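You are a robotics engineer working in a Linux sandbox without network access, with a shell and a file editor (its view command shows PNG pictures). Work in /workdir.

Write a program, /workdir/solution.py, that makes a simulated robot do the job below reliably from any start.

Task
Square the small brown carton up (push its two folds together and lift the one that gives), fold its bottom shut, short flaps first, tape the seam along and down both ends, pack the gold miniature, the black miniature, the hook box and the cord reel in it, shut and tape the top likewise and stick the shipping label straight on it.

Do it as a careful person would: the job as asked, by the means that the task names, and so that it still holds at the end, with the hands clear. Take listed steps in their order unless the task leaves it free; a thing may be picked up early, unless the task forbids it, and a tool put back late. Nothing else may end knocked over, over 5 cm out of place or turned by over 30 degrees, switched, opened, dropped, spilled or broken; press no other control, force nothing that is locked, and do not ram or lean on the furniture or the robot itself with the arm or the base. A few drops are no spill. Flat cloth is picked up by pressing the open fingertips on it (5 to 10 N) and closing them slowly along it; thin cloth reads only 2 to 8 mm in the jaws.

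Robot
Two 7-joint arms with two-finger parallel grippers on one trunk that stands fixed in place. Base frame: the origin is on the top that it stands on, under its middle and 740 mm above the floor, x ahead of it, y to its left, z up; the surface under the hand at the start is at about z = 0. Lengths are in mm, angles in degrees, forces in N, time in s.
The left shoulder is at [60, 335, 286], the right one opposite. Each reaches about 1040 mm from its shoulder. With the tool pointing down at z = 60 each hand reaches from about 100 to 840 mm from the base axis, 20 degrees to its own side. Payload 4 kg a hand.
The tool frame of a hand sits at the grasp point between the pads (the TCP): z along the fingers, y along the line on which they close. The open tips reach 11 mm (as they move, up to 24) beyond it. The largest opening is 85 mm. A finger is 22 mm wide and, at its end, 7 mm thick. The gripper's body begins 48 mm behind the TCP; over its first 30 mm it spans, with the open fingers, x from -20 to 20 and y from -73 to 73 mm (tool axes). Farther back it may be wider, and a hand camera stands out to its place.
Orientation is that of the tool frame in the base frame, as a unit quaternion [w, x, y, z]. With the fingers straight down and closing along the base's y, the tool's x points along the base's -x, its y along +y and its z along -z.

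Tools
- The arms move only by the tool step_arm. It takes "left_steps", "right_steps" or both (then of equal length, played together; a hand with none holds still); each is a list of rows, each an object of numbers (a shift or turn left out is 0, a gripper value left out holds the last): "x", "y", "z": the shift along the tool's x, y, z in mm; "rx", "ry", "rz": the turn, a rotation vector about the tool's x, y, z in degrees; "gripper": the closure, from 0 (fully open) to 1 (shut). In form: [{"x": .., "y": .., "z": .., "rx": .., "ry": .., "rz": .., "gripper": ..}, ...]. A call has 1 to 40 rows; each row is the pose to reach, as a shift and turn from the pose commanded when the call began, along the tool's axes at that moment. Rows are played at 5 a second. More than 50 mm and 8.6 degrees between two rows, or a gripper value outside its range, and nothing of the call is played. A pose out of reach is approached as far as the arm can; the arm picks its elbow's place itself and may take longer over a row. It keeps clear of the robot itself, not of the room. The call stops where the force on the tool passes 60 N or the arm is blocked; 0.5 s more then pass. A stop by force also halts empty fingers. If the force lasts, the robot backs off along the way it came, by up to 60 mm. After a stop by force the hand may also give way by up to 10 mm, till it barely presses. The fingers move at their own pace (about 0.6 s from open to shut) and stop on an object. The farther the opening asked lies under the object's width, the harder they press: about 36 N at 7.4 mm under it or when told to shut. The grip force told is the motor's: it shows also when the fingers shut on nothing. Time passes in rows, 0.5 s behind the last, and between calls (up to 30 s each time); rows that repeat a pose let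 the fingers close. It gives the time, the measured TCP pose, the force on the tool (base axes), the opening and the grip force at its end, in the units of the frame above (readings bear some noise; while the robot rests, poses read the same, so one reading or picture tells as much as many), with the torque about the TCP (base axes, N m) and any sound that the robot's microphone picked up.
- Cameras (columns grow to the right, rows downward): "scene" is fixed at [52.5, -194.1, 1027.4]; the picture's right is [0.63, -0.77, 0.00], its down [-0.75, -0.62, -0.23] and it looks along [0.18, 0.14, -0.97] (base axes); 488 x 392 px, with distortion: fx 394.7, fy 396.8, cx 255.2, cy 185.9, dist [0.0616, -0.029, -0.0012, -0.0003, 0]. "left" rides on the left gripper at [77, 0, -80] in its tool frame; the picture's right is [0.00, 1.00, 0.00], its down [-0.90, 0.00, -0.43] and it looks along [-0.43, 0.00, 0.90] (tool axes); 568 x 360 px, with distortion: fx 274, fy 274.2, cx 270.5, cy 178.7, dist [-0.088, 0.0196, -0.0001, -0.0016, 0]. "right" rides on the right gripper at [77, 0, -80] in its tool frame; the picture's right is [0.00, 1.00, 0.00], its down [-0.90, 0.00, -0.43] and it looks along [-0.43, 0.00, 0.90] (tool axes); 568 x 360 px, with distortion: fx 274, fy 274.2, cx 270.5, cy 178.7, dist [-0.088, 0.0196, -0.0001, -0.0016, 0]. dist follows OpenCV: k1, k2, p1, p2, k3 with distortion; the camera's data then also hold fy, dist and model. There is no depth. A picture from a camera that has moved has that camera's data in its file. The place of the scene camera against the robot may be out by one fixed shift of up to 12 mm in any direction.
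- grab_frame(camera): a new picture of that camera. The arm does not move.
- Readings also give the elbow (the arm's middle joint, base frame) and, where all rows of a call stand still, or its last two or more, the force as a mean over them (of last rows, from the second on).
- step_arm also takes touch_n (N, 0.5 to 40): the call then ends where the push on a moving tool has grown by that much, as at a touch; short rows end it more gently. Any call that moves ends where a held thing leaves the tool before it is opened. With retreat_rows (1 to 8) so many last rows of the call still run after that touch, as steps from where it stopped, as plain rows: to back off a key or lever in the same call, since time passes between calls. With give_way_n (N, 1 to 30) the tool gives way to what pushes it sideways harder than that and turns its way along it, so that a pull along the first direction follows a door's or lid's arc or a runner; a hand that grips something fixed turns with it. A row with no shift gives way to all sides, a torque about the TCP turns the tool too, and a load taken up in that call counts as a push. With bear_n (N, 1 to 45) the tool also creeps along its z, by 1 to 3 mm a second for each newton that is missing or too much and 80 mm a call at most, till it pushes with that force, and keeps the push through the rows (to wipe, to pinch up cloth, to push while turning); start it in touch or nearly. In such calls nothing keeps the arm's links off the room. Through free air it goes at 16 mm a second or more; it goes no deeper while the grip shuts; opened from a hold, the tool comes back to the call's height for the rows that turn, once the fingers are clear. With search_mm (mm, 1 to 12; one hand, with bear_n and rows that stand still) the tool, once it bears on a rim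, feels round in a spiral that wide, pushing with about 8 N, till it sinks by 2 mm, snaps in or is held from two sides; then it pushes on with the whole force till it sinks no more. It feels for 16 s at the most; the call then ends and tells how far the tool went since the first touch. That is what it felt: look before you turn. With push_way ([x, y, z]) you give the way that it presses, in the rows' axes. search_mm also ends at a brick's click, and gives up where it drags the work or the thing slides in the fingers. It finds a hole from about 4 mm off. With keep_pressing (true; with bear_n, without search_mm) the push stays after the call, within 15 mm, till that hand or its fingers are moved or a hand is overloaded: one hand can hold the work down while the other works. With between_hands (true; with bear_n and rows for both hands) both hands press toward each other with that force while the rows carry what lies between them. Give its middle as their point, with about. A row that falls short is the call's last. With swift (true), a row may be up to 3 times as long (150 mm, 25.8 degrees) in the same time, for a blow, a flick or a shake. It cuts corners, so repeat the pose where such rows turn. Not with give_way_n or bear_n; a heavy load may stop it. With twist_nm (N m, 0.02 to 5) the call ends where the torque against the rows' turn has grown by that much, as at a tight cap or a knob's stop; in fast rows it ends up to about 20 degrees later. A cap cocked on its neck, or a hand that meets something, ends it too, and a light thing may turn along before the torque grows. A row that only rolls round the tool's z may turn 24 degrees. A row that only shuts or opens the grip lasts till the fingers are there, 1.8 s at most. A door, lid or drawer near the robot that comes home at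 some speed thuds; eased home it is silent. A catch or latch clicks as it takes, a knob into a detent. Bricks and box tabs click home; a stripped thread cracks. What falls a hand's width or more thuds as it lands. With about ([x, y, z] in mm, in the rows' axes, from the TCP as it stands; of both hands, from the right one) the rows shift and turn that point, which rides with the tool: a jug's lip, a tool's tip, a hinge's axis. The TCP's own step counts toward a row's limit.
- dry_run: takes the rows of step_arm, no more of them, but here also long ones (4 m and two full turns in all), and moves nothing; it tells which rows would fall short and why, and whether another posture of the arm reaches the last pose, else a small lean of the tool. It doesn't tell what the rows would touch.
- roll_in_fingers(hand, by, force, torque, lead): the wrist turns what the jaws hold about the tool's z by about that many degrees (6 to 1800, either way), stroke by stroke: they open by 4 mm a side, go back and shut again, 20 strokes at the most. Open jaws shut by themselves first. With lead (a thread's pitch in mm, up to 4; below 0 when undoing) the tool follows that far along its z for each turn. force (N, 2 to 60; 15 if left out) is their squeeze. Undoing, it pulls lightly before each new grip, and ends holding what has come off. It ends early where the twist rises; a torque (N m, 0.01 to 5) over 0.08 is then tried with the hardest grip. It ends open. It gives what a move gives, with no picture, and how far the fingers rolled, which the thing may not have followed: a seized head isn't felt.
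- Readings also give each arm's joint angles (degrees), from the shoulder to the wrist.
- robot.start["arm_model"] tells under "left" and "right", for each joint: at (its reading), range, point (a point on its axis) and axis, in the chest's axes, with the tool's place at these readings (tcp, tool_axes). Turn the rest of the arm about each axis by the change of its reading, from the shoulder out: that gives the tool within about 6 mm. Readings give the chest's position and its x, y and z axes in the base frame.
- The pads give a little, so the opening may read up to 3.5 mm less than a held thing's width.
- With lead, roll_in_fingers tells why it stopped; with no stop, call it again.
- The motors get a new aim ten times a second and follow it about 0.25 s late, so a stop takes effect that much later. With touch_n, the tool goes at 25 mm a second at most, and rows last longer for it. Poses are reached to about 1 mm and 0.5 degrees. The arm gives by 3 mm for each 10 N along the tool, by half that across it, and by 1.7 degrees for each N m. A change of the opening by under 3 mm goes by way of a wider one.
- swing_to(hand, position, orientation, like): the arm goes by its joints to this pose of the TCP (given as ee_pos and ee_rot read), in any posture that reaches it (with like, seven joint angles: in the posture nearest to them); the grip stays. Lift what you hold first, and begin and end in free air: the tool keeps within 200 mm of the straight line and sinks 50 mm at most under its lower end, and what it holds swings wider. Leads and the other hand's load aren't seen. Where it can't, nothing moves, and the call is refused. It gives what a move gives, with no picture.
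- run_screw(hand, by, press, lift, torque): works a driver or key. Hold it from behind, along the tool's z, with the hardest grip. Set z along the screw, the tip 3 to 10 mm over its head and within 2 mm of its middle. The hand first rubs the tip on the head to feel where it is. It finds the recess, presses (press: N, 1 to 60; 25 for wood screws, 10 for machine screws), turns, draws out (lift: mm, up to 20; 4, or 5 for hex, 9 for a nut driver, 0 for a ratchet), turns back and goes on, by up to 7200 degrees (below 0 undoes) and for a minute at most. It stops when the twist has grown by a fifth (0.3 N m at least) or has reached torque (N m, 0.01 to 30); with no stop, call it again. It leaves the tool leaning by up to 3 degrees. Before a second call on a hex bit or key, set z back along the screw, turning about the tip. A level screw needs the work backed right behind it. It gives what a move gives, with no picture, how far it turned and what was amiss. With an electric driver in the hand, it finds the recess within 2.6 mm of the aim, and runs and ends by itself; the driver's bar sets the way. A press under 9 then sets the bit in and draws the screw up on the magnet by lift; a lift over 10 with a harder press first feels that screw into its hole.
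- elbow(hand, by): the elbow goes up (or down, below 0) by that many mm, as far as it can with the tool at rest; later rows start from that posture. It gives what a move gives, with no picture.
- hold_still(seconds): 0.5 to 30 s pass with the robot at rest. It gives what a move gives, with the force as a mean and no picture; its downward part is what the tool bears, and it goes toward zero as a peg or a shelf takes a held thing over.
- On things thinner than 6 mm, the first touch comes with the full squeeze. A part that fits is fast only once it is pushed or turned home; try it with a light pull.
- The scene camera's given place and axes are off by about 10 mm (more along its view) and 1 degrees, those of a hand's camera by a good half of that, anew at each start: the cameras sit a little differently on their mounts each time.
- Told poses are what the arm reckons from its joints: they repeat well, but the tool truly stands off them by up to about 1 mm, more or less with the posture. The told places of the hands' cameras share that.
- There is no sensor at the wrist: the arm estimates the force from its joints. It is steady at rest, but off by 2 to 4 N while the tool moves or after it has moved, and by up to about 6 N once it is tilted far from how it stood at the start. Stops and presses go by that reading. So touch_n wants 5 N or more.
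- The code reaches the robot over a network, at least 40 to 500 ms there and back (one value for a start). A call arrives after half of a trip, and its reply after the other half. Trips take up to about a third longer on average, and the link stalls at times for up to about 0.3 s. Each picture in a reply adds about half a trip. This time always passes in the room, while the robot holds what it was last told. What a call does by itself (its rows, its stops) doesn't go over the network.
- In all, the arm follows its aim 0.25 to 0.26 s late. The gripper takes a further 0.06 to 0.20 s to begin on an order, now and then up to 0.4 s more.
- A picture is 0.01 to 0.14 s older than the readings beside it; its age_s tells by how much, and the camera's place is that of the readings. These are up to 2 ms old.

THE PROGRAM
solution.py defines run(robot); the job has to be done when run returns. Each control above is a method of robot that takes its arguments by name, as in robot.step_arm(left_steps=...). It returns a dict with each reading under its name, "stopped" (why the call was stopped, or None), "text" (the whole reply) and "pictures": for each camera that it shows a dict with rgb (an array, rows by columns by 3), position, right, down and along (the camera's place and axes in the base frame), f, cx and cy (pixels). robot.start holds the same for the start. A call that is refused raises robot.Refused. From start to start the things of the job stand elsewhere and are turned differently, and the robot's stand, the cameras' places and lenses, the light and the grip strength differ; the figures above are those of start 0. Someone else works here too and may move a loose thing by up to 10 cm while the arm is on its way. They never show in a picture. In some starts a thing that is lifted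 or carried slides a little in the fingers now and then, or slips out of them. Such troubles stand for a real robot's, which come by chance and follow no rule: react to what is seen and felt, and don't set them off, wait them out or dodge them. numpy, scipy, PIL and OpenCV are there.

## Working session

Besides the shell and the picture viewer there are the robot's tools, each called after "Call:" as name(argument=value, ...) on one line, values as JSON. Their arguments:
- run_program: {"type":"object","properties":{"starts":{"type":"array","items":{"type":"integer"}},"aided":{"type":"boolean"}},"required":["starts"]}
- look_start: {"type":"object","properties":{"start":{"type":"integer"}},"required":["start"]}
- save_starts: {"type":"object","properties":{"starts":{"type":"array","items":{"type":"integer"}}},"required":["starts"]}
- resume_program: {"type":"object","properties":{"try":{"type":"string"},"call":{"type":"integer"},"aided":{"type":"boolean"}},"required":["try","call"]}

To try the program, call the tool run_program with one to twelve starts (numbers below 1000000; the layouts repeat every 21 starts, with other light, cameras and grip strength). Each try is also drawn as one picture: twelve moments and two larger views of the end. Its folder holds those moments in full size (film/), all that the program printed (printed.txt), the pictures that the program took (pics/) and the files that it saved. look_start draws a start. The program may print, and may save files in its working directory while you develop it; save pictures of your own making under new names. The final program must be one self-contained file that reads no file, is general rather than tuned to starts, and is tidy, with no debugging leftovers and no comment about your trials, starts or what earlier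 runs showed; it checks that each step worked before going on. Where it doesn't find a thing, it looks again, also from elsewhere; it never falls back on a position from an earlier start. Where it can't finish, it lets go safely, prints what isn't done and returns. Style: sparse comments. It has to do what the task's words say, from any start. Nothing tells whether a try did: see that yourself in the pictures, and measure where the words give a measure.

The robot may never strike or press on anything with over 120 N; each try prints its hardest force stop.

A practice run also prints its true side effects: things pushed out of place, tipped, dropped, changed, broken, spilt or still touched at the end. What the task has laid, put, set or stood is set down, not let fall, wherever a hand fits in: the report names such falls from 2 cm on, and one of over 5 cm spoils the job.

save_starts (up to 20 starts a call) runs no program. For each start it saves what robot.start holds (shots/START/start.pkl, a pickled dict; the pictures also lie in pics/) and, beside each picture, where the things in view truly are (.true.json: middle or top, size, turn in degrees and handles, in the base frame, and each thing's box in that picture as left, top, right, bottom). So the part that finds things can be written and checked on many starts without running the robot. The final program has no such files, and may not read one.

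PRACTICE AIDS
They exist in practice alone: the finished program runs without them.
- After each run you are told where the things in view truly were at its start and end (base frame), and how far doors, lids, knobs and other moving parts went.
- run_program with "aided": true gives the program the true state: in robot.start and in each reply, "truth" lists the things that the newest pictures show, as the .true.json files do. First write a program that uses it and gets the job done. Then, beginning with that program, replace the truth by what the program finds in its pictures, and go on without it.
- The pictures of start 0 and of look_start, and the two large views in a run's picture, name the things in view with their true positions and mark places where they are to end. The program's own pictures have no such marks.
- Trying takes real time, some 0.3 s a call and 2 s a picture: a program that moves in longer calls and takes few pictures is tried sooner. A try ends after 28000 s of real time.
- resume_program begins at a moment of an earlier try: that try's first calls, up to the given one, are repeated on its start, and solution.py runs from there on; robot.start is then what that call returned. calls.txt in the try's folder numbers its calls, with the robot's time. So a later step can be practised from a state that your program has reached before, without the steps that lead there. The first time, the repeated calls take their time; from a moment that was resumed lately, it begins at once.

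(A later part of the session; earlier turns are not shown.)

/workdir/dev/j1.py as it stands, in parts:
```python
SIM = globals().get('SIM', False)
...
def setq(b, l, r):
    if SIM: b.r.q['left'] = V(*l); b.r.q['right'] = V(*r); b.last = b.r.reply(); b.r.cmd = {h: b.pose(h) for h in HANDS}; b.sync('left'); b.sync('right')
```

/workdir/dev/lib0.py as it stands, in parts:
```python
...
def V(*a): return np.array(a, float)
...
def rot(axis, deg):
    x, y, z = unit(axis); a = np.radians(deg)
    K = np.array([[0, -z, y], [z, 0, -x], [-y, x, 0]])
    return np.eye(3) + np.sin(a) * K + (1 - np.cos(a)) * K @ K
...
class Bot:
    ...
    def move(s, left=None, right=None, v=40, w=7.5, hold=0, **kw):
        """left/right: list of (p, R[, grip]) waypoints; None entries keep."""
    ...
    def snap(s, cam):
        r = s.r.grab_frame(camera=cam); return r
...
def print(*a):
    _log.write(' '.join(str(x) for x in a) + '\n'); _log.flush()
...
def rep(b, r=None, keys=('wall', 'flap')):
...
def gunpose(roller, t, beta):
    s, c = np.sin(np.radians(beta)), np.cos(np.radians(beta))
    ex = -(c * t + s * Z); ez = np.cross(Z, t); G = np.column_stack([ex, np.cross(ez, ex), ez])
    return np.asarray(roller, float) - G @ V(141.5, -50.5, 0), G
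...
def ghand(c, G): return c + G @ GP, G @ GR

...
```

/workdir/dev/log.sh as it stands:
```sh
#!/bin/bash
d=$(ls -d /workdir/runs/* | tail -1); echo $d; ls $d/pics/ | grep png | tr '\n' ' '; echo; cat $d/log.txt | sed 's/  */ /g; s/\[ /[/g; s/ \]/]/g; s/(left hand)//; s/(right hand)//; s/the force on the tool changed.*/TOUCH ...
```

```bash
cd /workdir; tail -6 runs/024_start8/calls.txt; cat dev/lib0.py dev/j1.py > solution.py; cat >> solution.py <<'EOF'
def tq(b, r=None):
    r = r or b.last
    print('   G', [(t['name'], t.get('centre'), t.get('size')) for t in r.get('truth', []) if 'tape' in t['name'] and 'gun' not in t['name']], b.last.get('sound'), b.last['right_torque'])
def job(robot, b):
    c = V(239, -83, 0); t = rot(Z, -1.5) @ -Y
    setq(b, [81,19,0,115,51,25,-79], [22,40,-42,68,-16,98,-57])
    g = lambda a, z, be: ghand(*gunpose(c + t * a + (199 + z) * Z, t, be))
    p, R = b.cmd['left']; b.move(left=(p - 4 * Z, R), hold=2)
    b.move(right=g(-128, -50, 82), v=10, hold=2); tq(b)
    b.move(right=g(-122, -50, 82), v=2, hold=3); tq(b)
    b.move(right=g(-119, -50, 82), v=2, hold=3); tq(b)
    b.move(right=g(-119, -25, 82), v=5, hold=1); tq(b)
    b.move(right=g(-120, 0, 82), v=5, hold=1); tq(b)
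    b.move(right=[g(-112 - 9 * np.cos(a), 9 * np.sin(a), 82) for a in np.radians([22, 45, 67, 90])] + [g(-100, 7, 80), g(-85, 7, 78)], v=4, hold=1); tq(b)
    if not SIM: r = b.snap('scene'); rep(b, r); tq(b, r); b.snap('right')
    b.move(left=[(p + V(-20, 0, 40), R), (p + V(-110, -20, 60), R)])
    if not SIM: r = b.snap('scene'); rep(b, r); tq(b, r)
EOF
python3 dev/sim.py solution.py 8 | cut -c1-150
```

```text
71 194.7 s step_arm
72 197.9 s swing_to
73 199.3 s step_arm
74 199.4 s grab_frame
75 199.5 s grab_frame
76 199.6 s grab_frame
   1.3   l[81,19,1,115,52,24,-80]
   2.8   r[19,38,-42,71,-17,97,-56]
   4.7   r[18,38,-42,72,-17,97,-55]
   6.4   r[18,38,-42,73,-17,97,-55]
   8.3   r[18,37,-43,70,-18,101,-57]
  10.4   r[18,36,-43,66,-19,104,-59]
  14.3   r[9,31,-45,74,-21,103,-51]
  16.0   l[92,16,-8,106,44,45,-82]
```

Call:
resume_program(try="024_start8", call=73, aided=true)

```text
start 8: the program ran to its end; ended at 215 s after 11 calls; force stops 0; side effects: parcel gun is still touched; picture: runs/025_start8/film.png
truly, at the start (base frame, mm): gold miniature middle [143.0, 219.0, 51.0], turned 89.0 degrees; small brown carton inside top [70.0, -71.0, 99.0], turned -90.0 degrees; black miniature middle [208.0, 217.0, 51.0], turned 89.0 degrees; hook box middle [356.0, 213.0, 24.0], turned 89.0 degrees; cord reel middle [277.0, 215.0, 30.0], turned 89.0 degrees; shipping label middle [339.0, -346.0, 75.0], turned -90.0 degrees; carton leaflet middle [540.0, -166.0, 133.0], turned -90.0 degrees; label feeder middle [365.0, -346.0, 38.0], turned -90.0 degrees; small brown carton front top flap middle [214.0, -71.0, 2.0], turned to 0.0 degrees (shut 90.0, open 0.0); small brown carton left top flap middle [210.0, -56.0, 9.0], turned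 to 0.0 degrees (shut 90.0, open 0.0); small brown carton back top flap middle [214.0, -261.0, 12.0], turned to 0.0 degrees (shut 90.0, open 0.0); order board middle [253.0, 216.0, 6.0], turned 89.0 degrees; blue team shirt middle [654.0, 221.0, 31.0], its own corners (two of the hem, then the upper outer ends) [[686.0, 232.0, 9.0], [660.0, 239.0, 1.0], [596.0, 307.0, 1.0], [681.0, 121.0, 2.0]], the middle of its top edge [610.0, 204.0, 2.0], 21% lying open; small brown carton left wall middle [115.0, -56.0, 9.0], turned to 2.0 degrees (shut 90.0, open 0.0); small brown carton back wall middle [115.0, -261.0, 12.0], turned to 178.0 degrees (shut 90.0, open 0.0)
truly, at the end (base frame, mm): small brown carton middle [335.0, -86.0, 146.0], turned 88.0 degrees; gold miniature middle [143.0, 219.0, 51.0], turned 89.0 degrees; small brown carton inside top [238.0, -83.0, 191.0], turned 88.0 degrees; hook box middle [356.0, 213.0, 24.0], turned 89.0 degrees; cord reel middle [277.0, 215.0, 30.0], turned 89.0 degrees; shipping label middle [339.0, -346.0, 75.0], turned -90.0 degrees; red tape gun middle [242.0, 23.0, 359.0], turned 89.0 degrees; small brown carton back bottom flap middle [190.0, -78.0, 197.0], turned to 90.2 degrees (shut 90.0, open 0.0); small brown carton left bottom flap middle [237.0, -145.0, 193.0], turned to 90.0 degrees (shut 90.0, open 0.0); small brown carton back wall middle [142.0, -77.0, 146.0], turned to 91.2 degrees (shut 90.0, open 0.0); small brown carton left wall middle [235.0, -193.0, 146.0], turned to 88.8 degrees (shut 90.0, open 0.0); small brown carton front bottom flap middle [287.0, -85.0, 197.0], turned to 90.2 degrees (shut 90.0, open 0.0); small brown carton right bottom flap middle [240.0, -18.0, 193.0], turned to 90.0 degrees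 (shut 90.0, open 0.0); small brown carton right top flap middle [242.0, 30.0, 51.0], turned to 0.5 degrees (shut 90.0, open 0.0); label feeder middle [365.0, -346.0, 38.0], turned -90.0 degrees; carton leaflet middle [540.0, -166.0, 133.0], turned -90.0 degrees
truly, parts that move: small brown carton front top flap turns from 90 (shut) to 0 (open) degrees: 0 at the start, 0 to 0 on the way, 0 at the end; small brown carton left top flap turns from 90 (shut) to 0 (open) degrees: 0 at the start, 0 to 0.1 on the way, 0.1 at the end; small brown carton back top flap turns from 90 (shut) to 0 (open) degrees: 0 at the start, 0 to 2.8 on the way, 2.8 at the end; small brown carton left wall turns from 90 (shut) to 0 (open) degrees: 2 at the start, 2 to 88.9 on the way, 88.8 at the end; small brown carton back wall turns from 90 (shut) to 0 (open) degrees: 178 at the start, 91.1 to 178 on the way, 91.2 at the end; small brown carton left bottom flap turns from 90 (shut) to 0 (open) degrees: 89.8 at the start, 89.8 to 90 on the way, 90 at the end; small brown carton front bottom flap turns from 90 (shut) to 0 (open) degrees: 90 at the start, 90 to 90.3 on the way, 90.2 at the end; small brown carton back bottom flap turns from 90 (shut) to 0 (open) degrees: 90 at the start, 90 to 90.3 on the way, 90.2 at the end
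```

```bash
cd /workdir; dev/log.sh 200 | sed 's/ q \[[^]]*\]//'
```

```text
/workdir/runs/025_start8
111_scene.png 112_right.png 114_scene.png 
 200.5 move l p [241.6 -150.6 212.5] d [0. 0. 3.6] F [-1.7 1.3 16.4] w 85.5 
 201.9 move r p [242.7 51.7 345.7] d [0.2 0.5 0.4] F [-3.2 0.3 -4.8] w 21.8 
 G [] None [0.03, -0.11, -0.13]
 203.6 move r p [242.4 46.8 345.8] d [0. 1.6 0.5] F [-0.9 4.1 -4.2] w 21.8 
 G [] None [0.55, 0.0, 0.06]
 205.2 move r p [242.4 44.6 346.4] d [0.1 2.4 1.1] F [-1.3 5.6 -4.4] w 21.8 
 G [] None [0.71, -0.1, 0.01]
 207.0 move r p [242.8 44.3 370.8] d [0.5 2.1 0.5] F [-2. 4.8 -4.4] w 21.8 
 G [] None [0.78, -0.29, -0.27]
 208.9 move r p [242.8 44.2 396.4] d [0.5 1. 1.1] F [-1.9 3.1 -1.1] w 21.8 
 G [] None [0.59, -0.38, -0.12]
 212.7 move r p [241.6 -4.8 406.] d [0.6 0.7 3.8] F [-1.8 2. 6.8] w 21.8 
 G [] None [0.39, 0.01, 0.04]
 T bB=90 bT=2 bW=91 body [336.0, -86.0, 146.0] yaw 88.0 tilt 90 fB=90 in [239.0, -83.0, 191.0] 88.0 lB=90 lW=89
 G [] None [0.39, 0.01, 0.04]
 214.7 move l p [131.1 -170.4 268.4] d [-0.5 0.2 -4.5] F [-1.1 -0.9 0.7] w 85.1 
 T bB=90 body [335.0, -86.0, 146.0] yaw 88.0 tilt 90 fB=90 in [238.0, -83.0, 191.0] 88.0 lB=90 lW=89 rB=90
 G [] None [0.29, -0.16, -0.01]
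```

```bash
cd /workdir; ls; ls runs; ls runs/025_start8 runs/025_start8/pics; cat runs/025_start8/calls.txt | tail -20; wc -l dev/*.py
```

```text
a.png
b.png
c.png
dev
m0.png
m1.png
pics
runs
shots
solution.py
start0
002_start8
003_start8
004_start8
005_start8
006_start8
007_start8
008_start8
009_start8
010_start8
011_start8
012_start8
013_start8
014_start8
015_start8
016_start8
017_start8
018_start8
019_start8
020_start8
021_start8
022_start8
023_start8
024_start8
025_start8
runs/025_start8:
calls.txt
film
film.png
log.txt
pics
printed.txt
solution.py

runs/025_start8/pics:
111_scene.json
111_scene.png
112_right.json
112_right.png
114_scene.json
114_scene.png
65 169.9 s swing_to
66 176.6 s swing_to
67 178.8 s step_arm
68 180.7 s step_arm
69 182.9 s step_arm
70 190.8 s swing_to
71 194.7 s step_arm
72 197.9 s swing_to
73 199.3 s step_arm
74 200.5 s step_arm
75 201.9 s step_arm
76 203.6 s step_arm
77 205.2 s step_arm
78 207.0 s step_arm
79 208.9 s step_arm
80 212.7 s step_arm
81 212.8 s grab_frame
82 212.9 s grab_frame
83 214.7 s step_arm
84 214.7 s grab_frame
   11 dev/cam.py
  161 dev/j1.py
    2 dev/k0.py
   17 dev/k1.py
   25 dev/lay.py
  181 dev/lib0.py
   18 dev/mont.py
  127 dev/sim.py
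  542 total
```

```bash
cd /workdir; cat dev/lib0.py; cat dev/j1.py
```

```text
import numpy as np, cv2, json, time
from scipy.spatial.transform import Rotation as Rot
np.set_printoptions(precision=1, suppress=True, linewidth=170)
X, Y, Z = np.eye(3)
HANDS = ('left', 'right')
def V(*a): return np.array(a, float)
def unit(v):
    v = np.asarray(v, float); return v / np.linalg.norm(v)
def qmat(q): return Rot.from_quat([q[1], q[2], q[3], q[0]]).as_matrix()
def mquat(R):
    x, y, z, w = Rot.from_matrix(R).as_quat(); return [float(w), float(x), float(y), float(z)]
def rot(axis, deg):
    x, y, z = unit(axis); a = np.radians(deg)
    K = np.array([[0, -z, y], [z, 0, -x], [-y, x, 0]])
    return np.eye(3) + np.sin(a) * K + (1 - np.cos(a)) * K @ K
def rvec(R): return np.degrees(Rot.from_matrix(R).as_rotvec())
def rmat(v): return Rot.from_rotvec(np.radians(v)).as_matrix()
def frame(z, x):
    z = unit(z); x = np.asarray(x, float); x = unit(x - z * (x @ z))
    return np.column_stack([x, np.cross(z, x), z])
DOWN = np.diag([-1., 1, -1])
def camlook(target, dist, R):
    along = R @ np.array([-0.43, 0, 0.903])
    return np.asarray(target, float) - along * dist - R @ np.array([77, 0, -80.])

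JP = np.array([[60, 330, 157.6], [60, 335.4, 285.9], [60, 341.8, 496.3], [60, 335.4, 706.6], [60, 329, 915], [60, 328.8, 1021], [60, 328.7, 1188.4], [60, 328.7, 1330.5]])
JA = np.array([-Z, Y, Z, Y, Z, Y, Z])
LO = V(-175, -126, -175, 2, -175, -117, -175); HI = V(175, 126, 175, 145, 175, 117, 175)
def fk(h, q):
    m = V(1, 1 if h == 'left' else -1, 1)
    P = JP * m; A = JA * m * m[1]
    R = np.eye(3); p = P[0]; pts = []; axes = []
    for j in range(7):
        pts.append(p); axes.append(R @ A[j]); R = R @ rot(A[j], q[j]); p = p + R @ (P[j + 1] - P[j])
    return p, R @ np.diag([-1., -1, 1]), np.array(pts), np.array(axes)
def ik(h, p, R, q, iters=50):
    q = np.array(q, float)
    for it in range(iters):
        p1, R1, pts, ax = fk(h, q)
        e = np.r_[(p - p1) / 300, np.radians(rvec(R @ R1.T))]
        if np.abs(e).max() < 2e-4: break
        J = np.vstack([np.cross(ax, p1 - pts).T / 300, ax.T]); J[:, 2] = 0
        dq = J.T @ np.linalg.solve(J @ J.T + 3e-4 * np.eye(6), e)
        q += np.degrees(dq * min(1, 0.5 / (np.abs(dq).max() + 1e-9)))
        q[[0, 4, 6]] = (q[[0, 4, 6]] + 180) % 360 - 180
    return q, np.abs(e).max(), pts
def posture(h, p, R, q3=0, flip=False):
    w = p - R[:, 2] * 309.5 - JP[1] * V(1, 1 if h == 'left' else -1, 1)
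    az = np.degrees(np.arctan2(w[1], w[0])) * (-1 if h == 'left' else 1)
    best = None
    for q5, q7 in ((0, 90), (0, -90), (70, 0), (-70, 0)):
        q, e, pts = ik(h, p, R, [az, 20, q3, 110, q5, 50, q7])
        if (abs(q[4]) > 90) != flip:
            q[4] -= 180 * np.sign(q[4]); q[5] *= -1; q[6] -= 180 * np.sign(q[6])
        sc = e * 1000 - min(np.minimum(q - LO, HI - q).min(), 25)
        if best is None or sc < best[0]: best = sc, q, e, pts
        if e < 1e-3: break
    return best[1:]

class SystemExit_(Exception): pass
class Bot:
    def __init__(s, robot):
        s.r = robot; s.last = robot.start; s.cmd = {}; s.grip = {}
        for h in HANDS: s.sync(h)
    def pose(s, h): return np.array(s.last[h + '_ee_pos'], float), qmat(s.last[h + '_ee_rot'])
    def q(s, h): return s.last[h + '_joint angles']
    def force(s, h): return np.array(s.last[h + '_force'])
    def sync(s, h): s.cmd[h] = s.pose(h)
    def show(s, h, tag=''):
        l = s.last
        print(f"{l['time']:6.1f} {tag} {h[0]} p", s.pose(h)[0], 'd', s.pose(h)[0] - s.cmd[h][0], 'F', s.force(h),  'w', l[h + '_grip_width'], 'q', np.round(s.q(h)).astype(int), (l['stopped'] or '')[8:70], l.get('sound', ''))
    def swing(s, h, p, R, like=None, q3=0, flip=False):
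        if like is None: like, e, pts = posture(h, np.array(p, float), R, q3, flip)
        try:
            s.last = s.r.swing_to(hand=h, position=[float(v) for v in p], orientation=mquat(R), like=[float(v) for v in like])
        except s.r.Refused as e:
            print('refused', e); raise SystemExit_()
        s.sync(h); s.show(h, 'swing'); return True
    def move(s, left=None, right=None, v=40, w=7.5, hold=0, **kw):
        """left/right: list of (p, R[, grip]) waypoints; None entries keep."""
        ways = {h: ([x] if isinstance(x, tuple) else x) for h, x in (('left', left), ('right', right)) if x is not None}
        cur = {h: s.cmd[h] for h in ways}; seq = {h: [] for h in ways}
        for k in range(max(len(x) for x in ways.values())):
            n = 1; tg = {}
            for h in ways:
                t = ways[h][min(k, len(ways[h]) - 1)]
                p = cur[h][0] if t[0] is None else np.array(t[0], float); R = cur[h][1] if t[1] is None else t[1]
                r = rvec(cur[h][1].T @ R); tg[h] = p, R, r, (t[2] if len(t) > 2 else None)
                n = max(n, int(np.ceil(np.linalg.norm(p - cur[h][0]) / v - 1e-6)), int(np.ceil(np.linalg.norm(r) / w - 1e-6)))
            for h in ways:
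                p, R, r, g = tg[h]
                for i in range(1, n + 1):
                    seq[h].append((cur[h][0] + (p - cur[h][0]) * i / n, cur[h][1] @ rmat(r * i / n), g))
                cur[h] = p, R
        for h in ways: seq[h] += [seq[h][-1]] * hold
        N = len(seq[next(iter(ways))])
        for a in range(0, N, 40):
          for again in range(4):
            args = {}
            for h in ways:
                p0, R0 = s.cmd[h]; rows = []
                for p, R, g in seq[h][a:a + 40]:
                    d = R0.T @ (p - p0); r = rvec(R0.T @ R)
                    row = dict(zip(('x', 'y', 'z', 'rx', 'ry', 'rz'), map(float, np.r_[d, r])))
                    if g is not None: row['gripper'] = float(g)
                    rows.append(row)
                args[h + '_steps'] = rows
            s.last = s.r.step_arm(**args, **kw)
            if 'held thing left' in (s.last['stopped'] or '') and again < 3:
                k = int(s.last['stopped'].split()[2]); print('again', k)
                for h in ways: s.sync(h); seq[h] = seq[h][:a] + seq[h][a + k - 1:] + [seq[h][-1]] * (k - 1)
                continue
            for h in ways:
                if s.last['stopped'] or 'bear_n' in kw or 'give_way_n' in kw: s.sync(h)
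                else: s.cmd[h] = seq[h][a:a + 40][-1][:2]
                s.show(h, 'move')
            if s.last['stopped'] and 'touch_n' not in kw: raise SystemExit_()
            if s.last['stopped']: return False
            if any(np.linalg.norm(s.pose(h)[0] - s.cmd[h][0]) > 22 for h in ways): print('SHORT', s.last['text'][-300:]); raise SystemExit_()
            break
        return True
    def snap(s, cam):
        r = s.r.grab_frame(camera=cam); return r
    def truth(s, r=None, key='carton'):
        r = r or s.last
        out = []
        for t in r.get('truth', []):
            if key in t['name'] and 'leaflet' not in t['name']:
                nm = t['name'].replace('small brown carton', '').strip() or 'body'
                if 'now' in t: out.append(f"{nm}={t['now']:.0f}")
                else: out.append(f"{nm}:{t.get('centre', t.get('top'))} yaw {t.get('yaw')} tilt {t.get('tilt')}")
        print('    T', '; '.join(sorted(out)))

_log = open('log.txt', 'w')
def print(*a):
    _log.write(' '.join(str(x) for x in a) + '\n'); _log.flush()
def tip(p, R, d=24.): return np.array(p, float) - R[:, 2] * d

def flat(r):
    t = [t for t in r['truth'] if t['name'].endswith('inside')][0]
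    u = -rot(Z, t['yaw']) @ X; n = np.cross(u, Z)
    c = np.array(t['top']) + 45 * n - 95 * u; c[2] = 0
    return c, u, n

def rep(b, r=None, keys=('wall', 'flap')):
    r = r or b.last; out = []
    for t in r.get('truth', []):
        nm = t['name']
        if not nm.startswith('small brown'): continue
        nm = nm[19:]
        if nm == '': out.append(f"body {t['centre']} yaw {t['yaw']} tilt {t.get('tilt')}")
        elif nm == 'inside': out.append(f"in {t['top']} {t['yaw']}")
        elif 'wall' in nm: out.append(f"{nm[0]}W={t['now']:.0f}")
        elif 'flap' in nm and abs(t['now']) > 1.5: out.append(f"{nm[0]}{nm.split()[1][0].upper()}={t['now']:.0f}")
    print('   T', ' '.join(sorted(out)))
def parts(r): return {t['name'][19:]: t for t in r['truth'] if t['name'].startswith('small brown')}

def lookat(cam, target, up):
    """tool pose whose camera sits at cam and looks at target; 'up' is the side the tool's x points to."""
    a = unit(np.asarray(target, float) - cam); R = frame(a, up) @ rot(Y, 25.46)
    return np.asarray(cam, float) - R @ V(77, 0, -80), R
def gunpose(roller, t, beta):
    s, c = np.sin(np.radians(beta)), np.cos(np.radians(beta))
    ex = -(c * t + s * Z); ez = np.cross(Z, t); G = np.column_stack([ex, np.cross(ez, ex), ez])
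    return np.asarray(roller, float) - G @ V(141.5, -50.5, 0), G
GR = frame(V(1, 0, -1), X); GP = V(-52, -17, 0)
def ghand(c, G): return c + G @ GP, G @ GR

def run(robot):
    b = Bot(robot)
    try: job(robot, b)
    except SystemExit_: print('ABORT'); b.snap('scene')
def reach(w): return float(np.interp(w, [0, 20, 45, 65, 85], [24, 23.7, 21.5, 17.5, 11]))
def touching(point, R, out, w=0.):
    """Pose at which the fingertips' foremost edge meets a surface at point; out is the surface's normal."""
    k = np.clip(R.T @ out / 0.06, -1, 1)
    return np.asarray(point, float) - R @ V(-11 * k[0], -(7 + w / 2) * k[1], reach(w)), R, 1 - w / 85
def rolling(point, R, out, w=0.):
    k = np.clip(R.T @ out / 0.06, -1, 1); off = R @ V(-11 * k[0], -(7 + w / 2) * k[1], 0); t = off - out * (off @ out)
    return touching(np.asarray(point, float) + t * np.linalg.norm(off) / max(np.linalg.norm(t), 1e-6), R, out, w)
def slerp(R0, R1, s): return R0 @ rmat(s * rvec(R0.T @ R1))
SIM = globals().get('SIM', False)
def tag(b, t):
    print('==', t)
    if SIM: b.r.tag = t
def tube(b, c, u, w, half=(95, 110, 145)):
    if SIM: b.r.carton = None if c is None else (c, np.column_stack([u, np.cross(w, u), w]), V(*half))
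def drag(b):
    tag(b, 'drag')
    c, u, n = flat(b.r.start)
    def hands(c, u, n, gl, gr):
        RL = frame(-0.4 * n - Z, -u + 0.8 * n); RR = frame(-0.68 * n - Z, -u)
        return touching(c + u * (205 + gl) + 40 * n + 4 * Z, RL, u), (tip(c - u * (205 + 11 + gr) + 45 * n + 6 * Z, RR), RR, 1)
    up = lambda t, d: (t[0] + d * Z,) + t[1:]
    L, R = hands(c, u, n, 12, 10)
    b.swing('left', *up(L, 130)[:2]); b.swing('right', *up(R, 130)[:2])
    b.move(left=(None, None, 1), right=(None, None, 1), hold=2)
    b.move(left=L, right=R, v=25)
    L, R = hands(c, u, n, -3.5, -3.5)
    b.move(left=L, right=R, v=5, hold=2)
    u1 = rot(Z, -27) @ Y; n1 = np.cross(u1, Z); c1 = V(102, -345, 0) + 205 * u1
    W = []
    for s in np.linspace(0, 1, 16)[1:]:
        uu = rot(Z, -27 * s) @ Y
        W.append(hands(c + (c1 - c) * s, uu, np.cross(uu, Z), -3.5, -3.5))
    b.move(left=[w[0] for w in W], right=[w[1] for w in W], hold=2)
    L, R = hands(c1, u1, n1, 15, 0)
    b.move(left=[L, up(L, 80)], right=R)
    if SIM: return c1, u1, n1
    r = b.snap('scene'); rep(b, r); return flat(r)
def square(b, c, u, n):
    tag(b, 'square')
    A = c + 205 * u + 20 * n
    RL = frame(-0.3 * u - Z, n)
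    off = RL @ V(0, np.sign(RL[:, 1] @ u) * 22.5, 21)
    b.move(left=[(A + 15 * u + 80 * Z - off, RL, 0.47), (A + 15 * u + 12 * Z - off, RL)])
    b.move(left=(A + 15 * u - (-3 if SIM else 10) * Z - off, RL), touch_n=6, v=2)
    p = A - off; p[2] = b.pose('left')[0][2] + 1
    b.move(left=(p + 15 * u, RL))
    b.move(left=(p - (0 if SIM else 15) * u, RL), touch_n=8, v=2)
    pl, RL = b.cmd['left']; pr, RR = b.cmd['right']
    C0 = pr + 24 * RR[:, 2] + 11 * u
    R1 = frame(-(0.56 * n - 0.40 * u + 0.72 * Z), -u)
    def pos(th):
        t = np.radians(th)
        F = np.interp(th, [0, 4, 10, 18, 33, 50, 70, 80], [22, 22, 15, 10, 7, 4, 2, 0]) / 1.2
        k = np.interp(th, [45, 80], [0, 1]); R = slerp(RR, R1, k)
        t1 = min(t, np.radians(80))
        P = C0 + u * (F / 2 + 220 * (1 - np.cos(t1))) + Z * 8 * k
        dz = np.interp(th, [20, 70], [0, 3])
        return (pl - F / 2 * u + (220 * np.sin(t) - dz) * Z + 220 * (np.cos(t) - np.cos(t1)) * u, RL), (P - R @ V(-11, 0, 24), R)
    b.move(left=pos(0)[0], right=pos(0)[1], hold=2, v=3)
    w = [pos(t) for t in np.arange(2, 81, 2)]
    b.move(left=[x[0] for x in w], right=[x[1] for x in w], hold=2); rep(b)
    c = c + (205 - 220 * np.cos(np.radians(80)) - 95) * u
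    p = b.cmd['right'][0]
    b.move(right=[(p - 25 * u + 30 * Z, R1), (p - 50 * u + 250 * Z, R1)])
    tag(b, 'overbend')
    b.move(left=[pos(t)[0] for t in np.arange(84, 127, 3)], hold=2); rep(b)
    b.move(left=[pos(t)[0] for t in np.arange(123, 89, -3)], hold=2); rep(b)
    if not SIM: rep(b, b.snap('scene'))
    return c
def upend(b, c, u, n):
    tag(b, 'grasp')
    pl, RL = b.cmd['left']; R1 = b.cmd['right'][1]
    s = np.sign(RL[:, 1] @ u); off = V(0, s * 22.5, 21.5); t0 = pl + RL @ off
    c = c + ((t0 - c) @ u - 97) * u; H = 160; hw = 97
    tube(b, c + 113 * Z, u, n)
    b.move(right=[touching(c - (hw + 25) * u + H * Z, R1, -u)])
    b.move(right=[touching(c - (hw + 1) * u + H * Z, R1, -u)], v=8)
    RH = frame(-u, n); RH2 = frame(-u + 0.1 * Z, n); W = []
    for k in np.linspace(0, 1, 11)[1:]:
        R = slerp(RL, RH2, k); W.append((t0 - R @ off - Z * 8 * k, R))
    W.append((c + (hw + 25) * u + H * Z, RH2)); W.append(touching(c + hw * u + H * Z, RH, u, 85))
    b.move(left=W, v=15, hold=2); rep(b)
    def hands(c, a, g, lift=0):
        Q = rot(u, a); P = c + Q @ ((H - 113) * Z)
        return touching(P + g * u, Q @ RH, u, 85), touching(P - g * u, R1, -u)
    L, R = hands(c + 113 * Z, 0, hw - 3)
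    b.move(left=L, right=R, v=4, hold=2); rep(b)
    if not SIM: rep(b, b.snap('scene'))
    tag(b, 'turn'); tube(b, None, u, n)
    sg = np.sign((rot(u, 90) @ -n)[2]); W = []
    for a in [0] + list(np.arange(5, 91, 5)):
        t = np.radians(a); W.append(hands(c + (113 * np.cos(t) + 146 * np.sin(t) + 14) * Z, sg * a, hw - 3))
    b.move(left=[w[0] for w in W], right=[w[1] for w in W], hold=2); rep(b)
    if not SIM: rep(b, b.snap('scene'))
    tube(b, c + 146 * Z, u, Z)
    L, R = hands(c + 145 * Z, sg * 90, hw - 3)
    b.move(left=L, right=R, v=4, hold=2); rep(b)
    return c


def yaw(b, c, u, n):
    tag(b, 'yaw'); c1 = V(240, -100, 0); turn = -np.degrees(np.arctan2(u[1], u[0]))
    L, R = b.cmd['left'], b.cmd['right']
    b.move(left=[(L[0] + 20 * u, L[1])], right=[(R[0] - 20 * u, R[1])], v=5); rep(b)
    def hands(c, Q, z, g): return (c + 95 * Q @ u + z * Z, Q @ frame(-Z, n), g), (c - 95 * Q @ u + z * Z, Q @ frame(-Z, -n), g)
    A = hands(c, np.eye(3), 345, 0.2)
    b.move(left=[(L[0] + 50 * u + 220 * Z, frame(-u - Z, u), 0.2)], right=[(R[0] - 40 * u + 190 * Z, R[1], 0.2)])
    b.swing('left', *A[0][:2]); b.swing('right', *A[1][:2])
    if not SIM: rep(b, b.snap('scene'))
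    b.move(*hands(c, np.eye(3), 280, 0.2), v=25)
    b.move(*hands(c, np.eye(3), 280, 1), hold=3); rep(b)
    W = []; tube(b, None, u, n)
    for k in np.linspace(0, 1, 15)[1:]:
        W.append(hands(c + (c1 - c) * k, rot(Z, turn * k), 280 + 6 * min(1, 7 * k, 7 - 7 * k), 1))
    b.move(left=[w[0] for w in W], right=[w[1] for w in W], hold=2); rep(b)
    tube(b, c1 + 146 * Z, X, Z)
    b.move(*hands(c1, rot(Z, turn), 280, 0.5), hold=2); rep(b)
    b.move(*hands(c1, rot(Z, turn), 345, 0.5), v=25)
    return c1
up = lambda t, d: (t[0] + d * Z,) + t[1:]
def onflap(hinge, o, a, R, r=62, gap=0, w=0):
    t = np.radians(a); out = o * np.cos(t) + Z * np.sin(t)
    return rolling(hinge + r * (Z * np.cos(t) - o * np.sin(t)) + (2 + gap) * out, R, out, w)
def lean(o, deg, x=None): return frame(-Z - np.tan(np.radians(deg)) * o, o if x is None else x)
def fold(b, c, H):
    tag(b, 'shorts')
    S = lambda s, a, **k: onflap(c + s * 110 * Y + 25 * X + (H - 3) * Z, s * Y, a, lean(s * Y, 33), r=58, **k)
    b.swing('left', *up(S(1, 0, gap=25), 80)[:2]); b.swing('right', *up(S(-1, 0, gap=25), 80)[:2])
    b.move(left=S(1, 0, gap=15), right=S(-1, 0, gap=15), v=20)
    A = np.arange(0, 96, 5)
    b.move(left=[S(1, a) for a in A], right=[S(-1, a) for a in A], v=8, hold=2); rep(b)
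    b.move(left=[S(1, a) for a in np.arange(90, 30, -10)] + [up(S(1, 40), 80)]); rep(b)
    RS = lean(-X, 10, X); P = c - 25 * X + H * Z
    T = lambda y, z: touching(P + y * Y + z * Z, RS, Z, 85)
    b.swing('left', *T(30, 130)[:2])
    b.move(left=T(30, 60), hold=1); rep(b)
    b.move(left=[T(67.5 - 58 * np.sin(a), 58 * np.cos(a) - 2) for a in np.radians(np.arange(35, 101, 5))], v=10, hold=2); rep(b)
    p, R = b.cmd['right']
    b.move(right=[(p + V(0, -40, 50), R), (p + V(30, -70, 150), R)]); rep(b)
    tag(b, 'longs'); yh = -80
    RL = frame(-V(-0.4, 0.4, 0.82), Z); RR = lean(X, 38)
    F = lambda a, **k: onflap(c + 95 * X - 78 * Y + H * Z, X, a, RR, r=58, **k)
    N = lambda a, **k: onflap(c - 95 * X + yh * Y + H * Z, -X, a, RL, **k)
    b.swing('right', *up(F(0, gap=25), 70)[:2])
    b.move(right=F(0, gap=15), v=20)
    for a0, a1 in ((0, 20), (20, 45), (45, 90)):
        b.move(right=[F(a) for a in np.arange(a0, a1 + 1, 5)], v=8, hold=2)
        if not SIM: rep(b, b.snap('scene'))
    b.move(right=F(90, gap=-4), hold=1); rep(b)
    b.move(left=[T(10, 20), T(20, 130)], v=25); rep(b)
    b.move(left=[up(N(0, gap=25), 70), N(0, gap=15)], v=25)
    for a0, a1 in ((0, 20), (20, 45), (45, 90)):
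        b.move(left=[N(a) for a in np.arange(a0, a1 + 1, 5)], v=8, hold=2); rep(b)
    d = unit(V(1, 1, 0)); P = c + (yh + 31) * Y + (H + 2) * Z
    W = [touching(P - d * (85 - w) / 2 + 4 * Z, RL, Z, w) for w in (15, 30, 45, 60, 72, 85)]
    b.move(left=W + [touching(P - 4 * Z, RL, Z, 85)], v=6, hold=2); rep(b)
    p = b.cmd['right'][0]; b.move(right=[(p + V(25, 0, 30), RR), (p + V(50, -80, 130), RR)]); rep(b)
    if not SIM: rep(b, b.snap('scene')); b.snap('left')
def fetch(b, c=V(130, -481, 29), yaw=5):
    tag(b, 'fetch')
    p, R = ghand(c, rot(Z, yaw))
    b.swing('right', V(250, -450, 330), frame(-Z, X))
    b.swing('right', p + 160 * Z, R, q3=-35)
    b.move(right=[(p + 100 * Z, R, 0.35), (p, R)], v=25, hold=1)
    b.move(right=(None, None, 1), hold=4)
    b.move(right=(p + 160 * Z, R), v=25)
    b.swing('right', V(250, -450, 330), frame(-Z, X))
def setq(b, l, r):
    if SIM: b.r.q['left'] = V(*l); b.r.q['right'] = V(*r); b.last = b.r.reply(); b.r.cmd = {h: b.pose(h) for h in HANDS}; b.sync('left'); b.sync('right')
```

```bash
cd /workdir; cat dev/mont.py; tail -30 runs/025_start8/solution.py; python3 dev/mont.py a.png 3 1.3 runs/025_start8/pics/111_scene.png runs/025_start8/pics/112_right.png runs/025_start8/pics/114_scene.png
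```

```text
import sys, cv2, numpy as np, glob, os
# usage: mont.py out cols scale [flip] files...
out, cols, sc = sys.argv[1], int(sys.argv[2]), float(sys.argv[3])
fs = sys.argv[4:]; flip = fs[0] == 'flip'
if flip: fs = fs[1:]
ims = []
for f in fs:
    im = cv2.imread(f)
    if flip and 'scene' not in f: im = im[::-1, ::-1]
    im = cv2.resize(im, None, fx=sc, fy=sc, interpolation=cv2.INTER_CUBIC if sc > 1 else cv2.INTER_AREA)
    cv2.putText(im, os.path.basename(f)[:-4], (4, 16), 0, 0.5, (0, 255, 255), 1)
    ims.append(im)
H = max(i.shape[0] for i in ims); W = max(i.shape[1] for i in ims)
rows = -(-len(ims) // cols)
M = np.zeros((H * rows, W * cols, 3), np.uint8)
for k, im in enumerate(ims):
    r, c = divmod(k, cols); M[r * H:r * H + im.shape[0], c * W:c * W + im.shape[1]] = im
cv2.imwrite(out, M)
    p = b.cmd['right'][0]; b.move(right=[(p + V(25, 0, 30), RR), (p + V(50, -80, 130), RR)]); rep(b)
    if not SIM: rep(b, b.snap('scene')); b.snap('left')
def fetch(b, c=V(130, -481, 29), yaw=5):
    tag(b, 'fetch')
    p, R = ghand(c, rot(Z, yaw))
    b.swing('right', V(250, -450, 330), frame(-Z, X))
    b.swing('right', p + 160 * Z, R, q3=-35)
    b.move(right=[(p + 100 * Z, R, 0.35), (p, R)], v=25, hold=1)
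    b.move(right=(None, None, 1), hold=4)
    b.move(right=(p + 160 * Z, R), v=25)
    b.swing('right', V(250, -450, 330), frame(-Z, X))
def setq(b, l, r):
    if SIM: b.r.q['left'] = V(*l); b.r.q['right'] = V(*r); b.last = b.r.reply(); b.r.cmd = {h: b.pose(h) for h in HANDS}; b.sync('left'); b.sync('right')
def tq(b, r=None):
    r = r or b.last
    print('   G', [(t['name'], t.get('centre'), t.get('size')) for t in r.get('truth', []) if 'tape' in t['name'] and 'gun' not in t['name']], b.last.get('sound'), b.last['right_torque'])
def job(robot, b):
    c = V(239, -83, 0); t = rot(Z, -1.5) @ -Y
    setq(b, [81,19,0,115,51,25,-79], [22,40,-42,68,-16,98,-57])
    g = lambda a, z, be: ghand(*gunpose(c + t * a + (199 + z) * Z, t, be))
    p, R = b.cmd['left']; b.move(left=(p - 4 * Z, R), hold=2)
    b.move(right=g(-128, -50, 82), v=10, hold=2); tq(b)
    b.move(right=g(-122, -50, 82), v=2, hold=3); tq(b)
    b.move(right=g(-119, -50, 82), v=2, hold=3); tq(b)
    b.move(right=g(-119, -25, 82), v=5, hold=1); tq(b)
    b.move(right=g(-120, 0, 82), v=5, hold=1); tq(b)
    b.move(right=[g(-112 - 9 * np.cos(a), 9 * np.sin(a), 82) for a in np.radians([22, 45, 67, 90])] + [g(-100, 7, 80), g(-85, 7, 78)], v=4, hold=1); tq(b)
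    if not SIM: r = b.snap('scene'); rep(b, r); tq(b, r); b.snap('right')
    b.move(left=[(p + V(-20, 0, 40), R), (p + V(-110, -20, 60), R)])
    if not SIM: r = b.snap('scene'); rep(b, r); tq(b, r)
```

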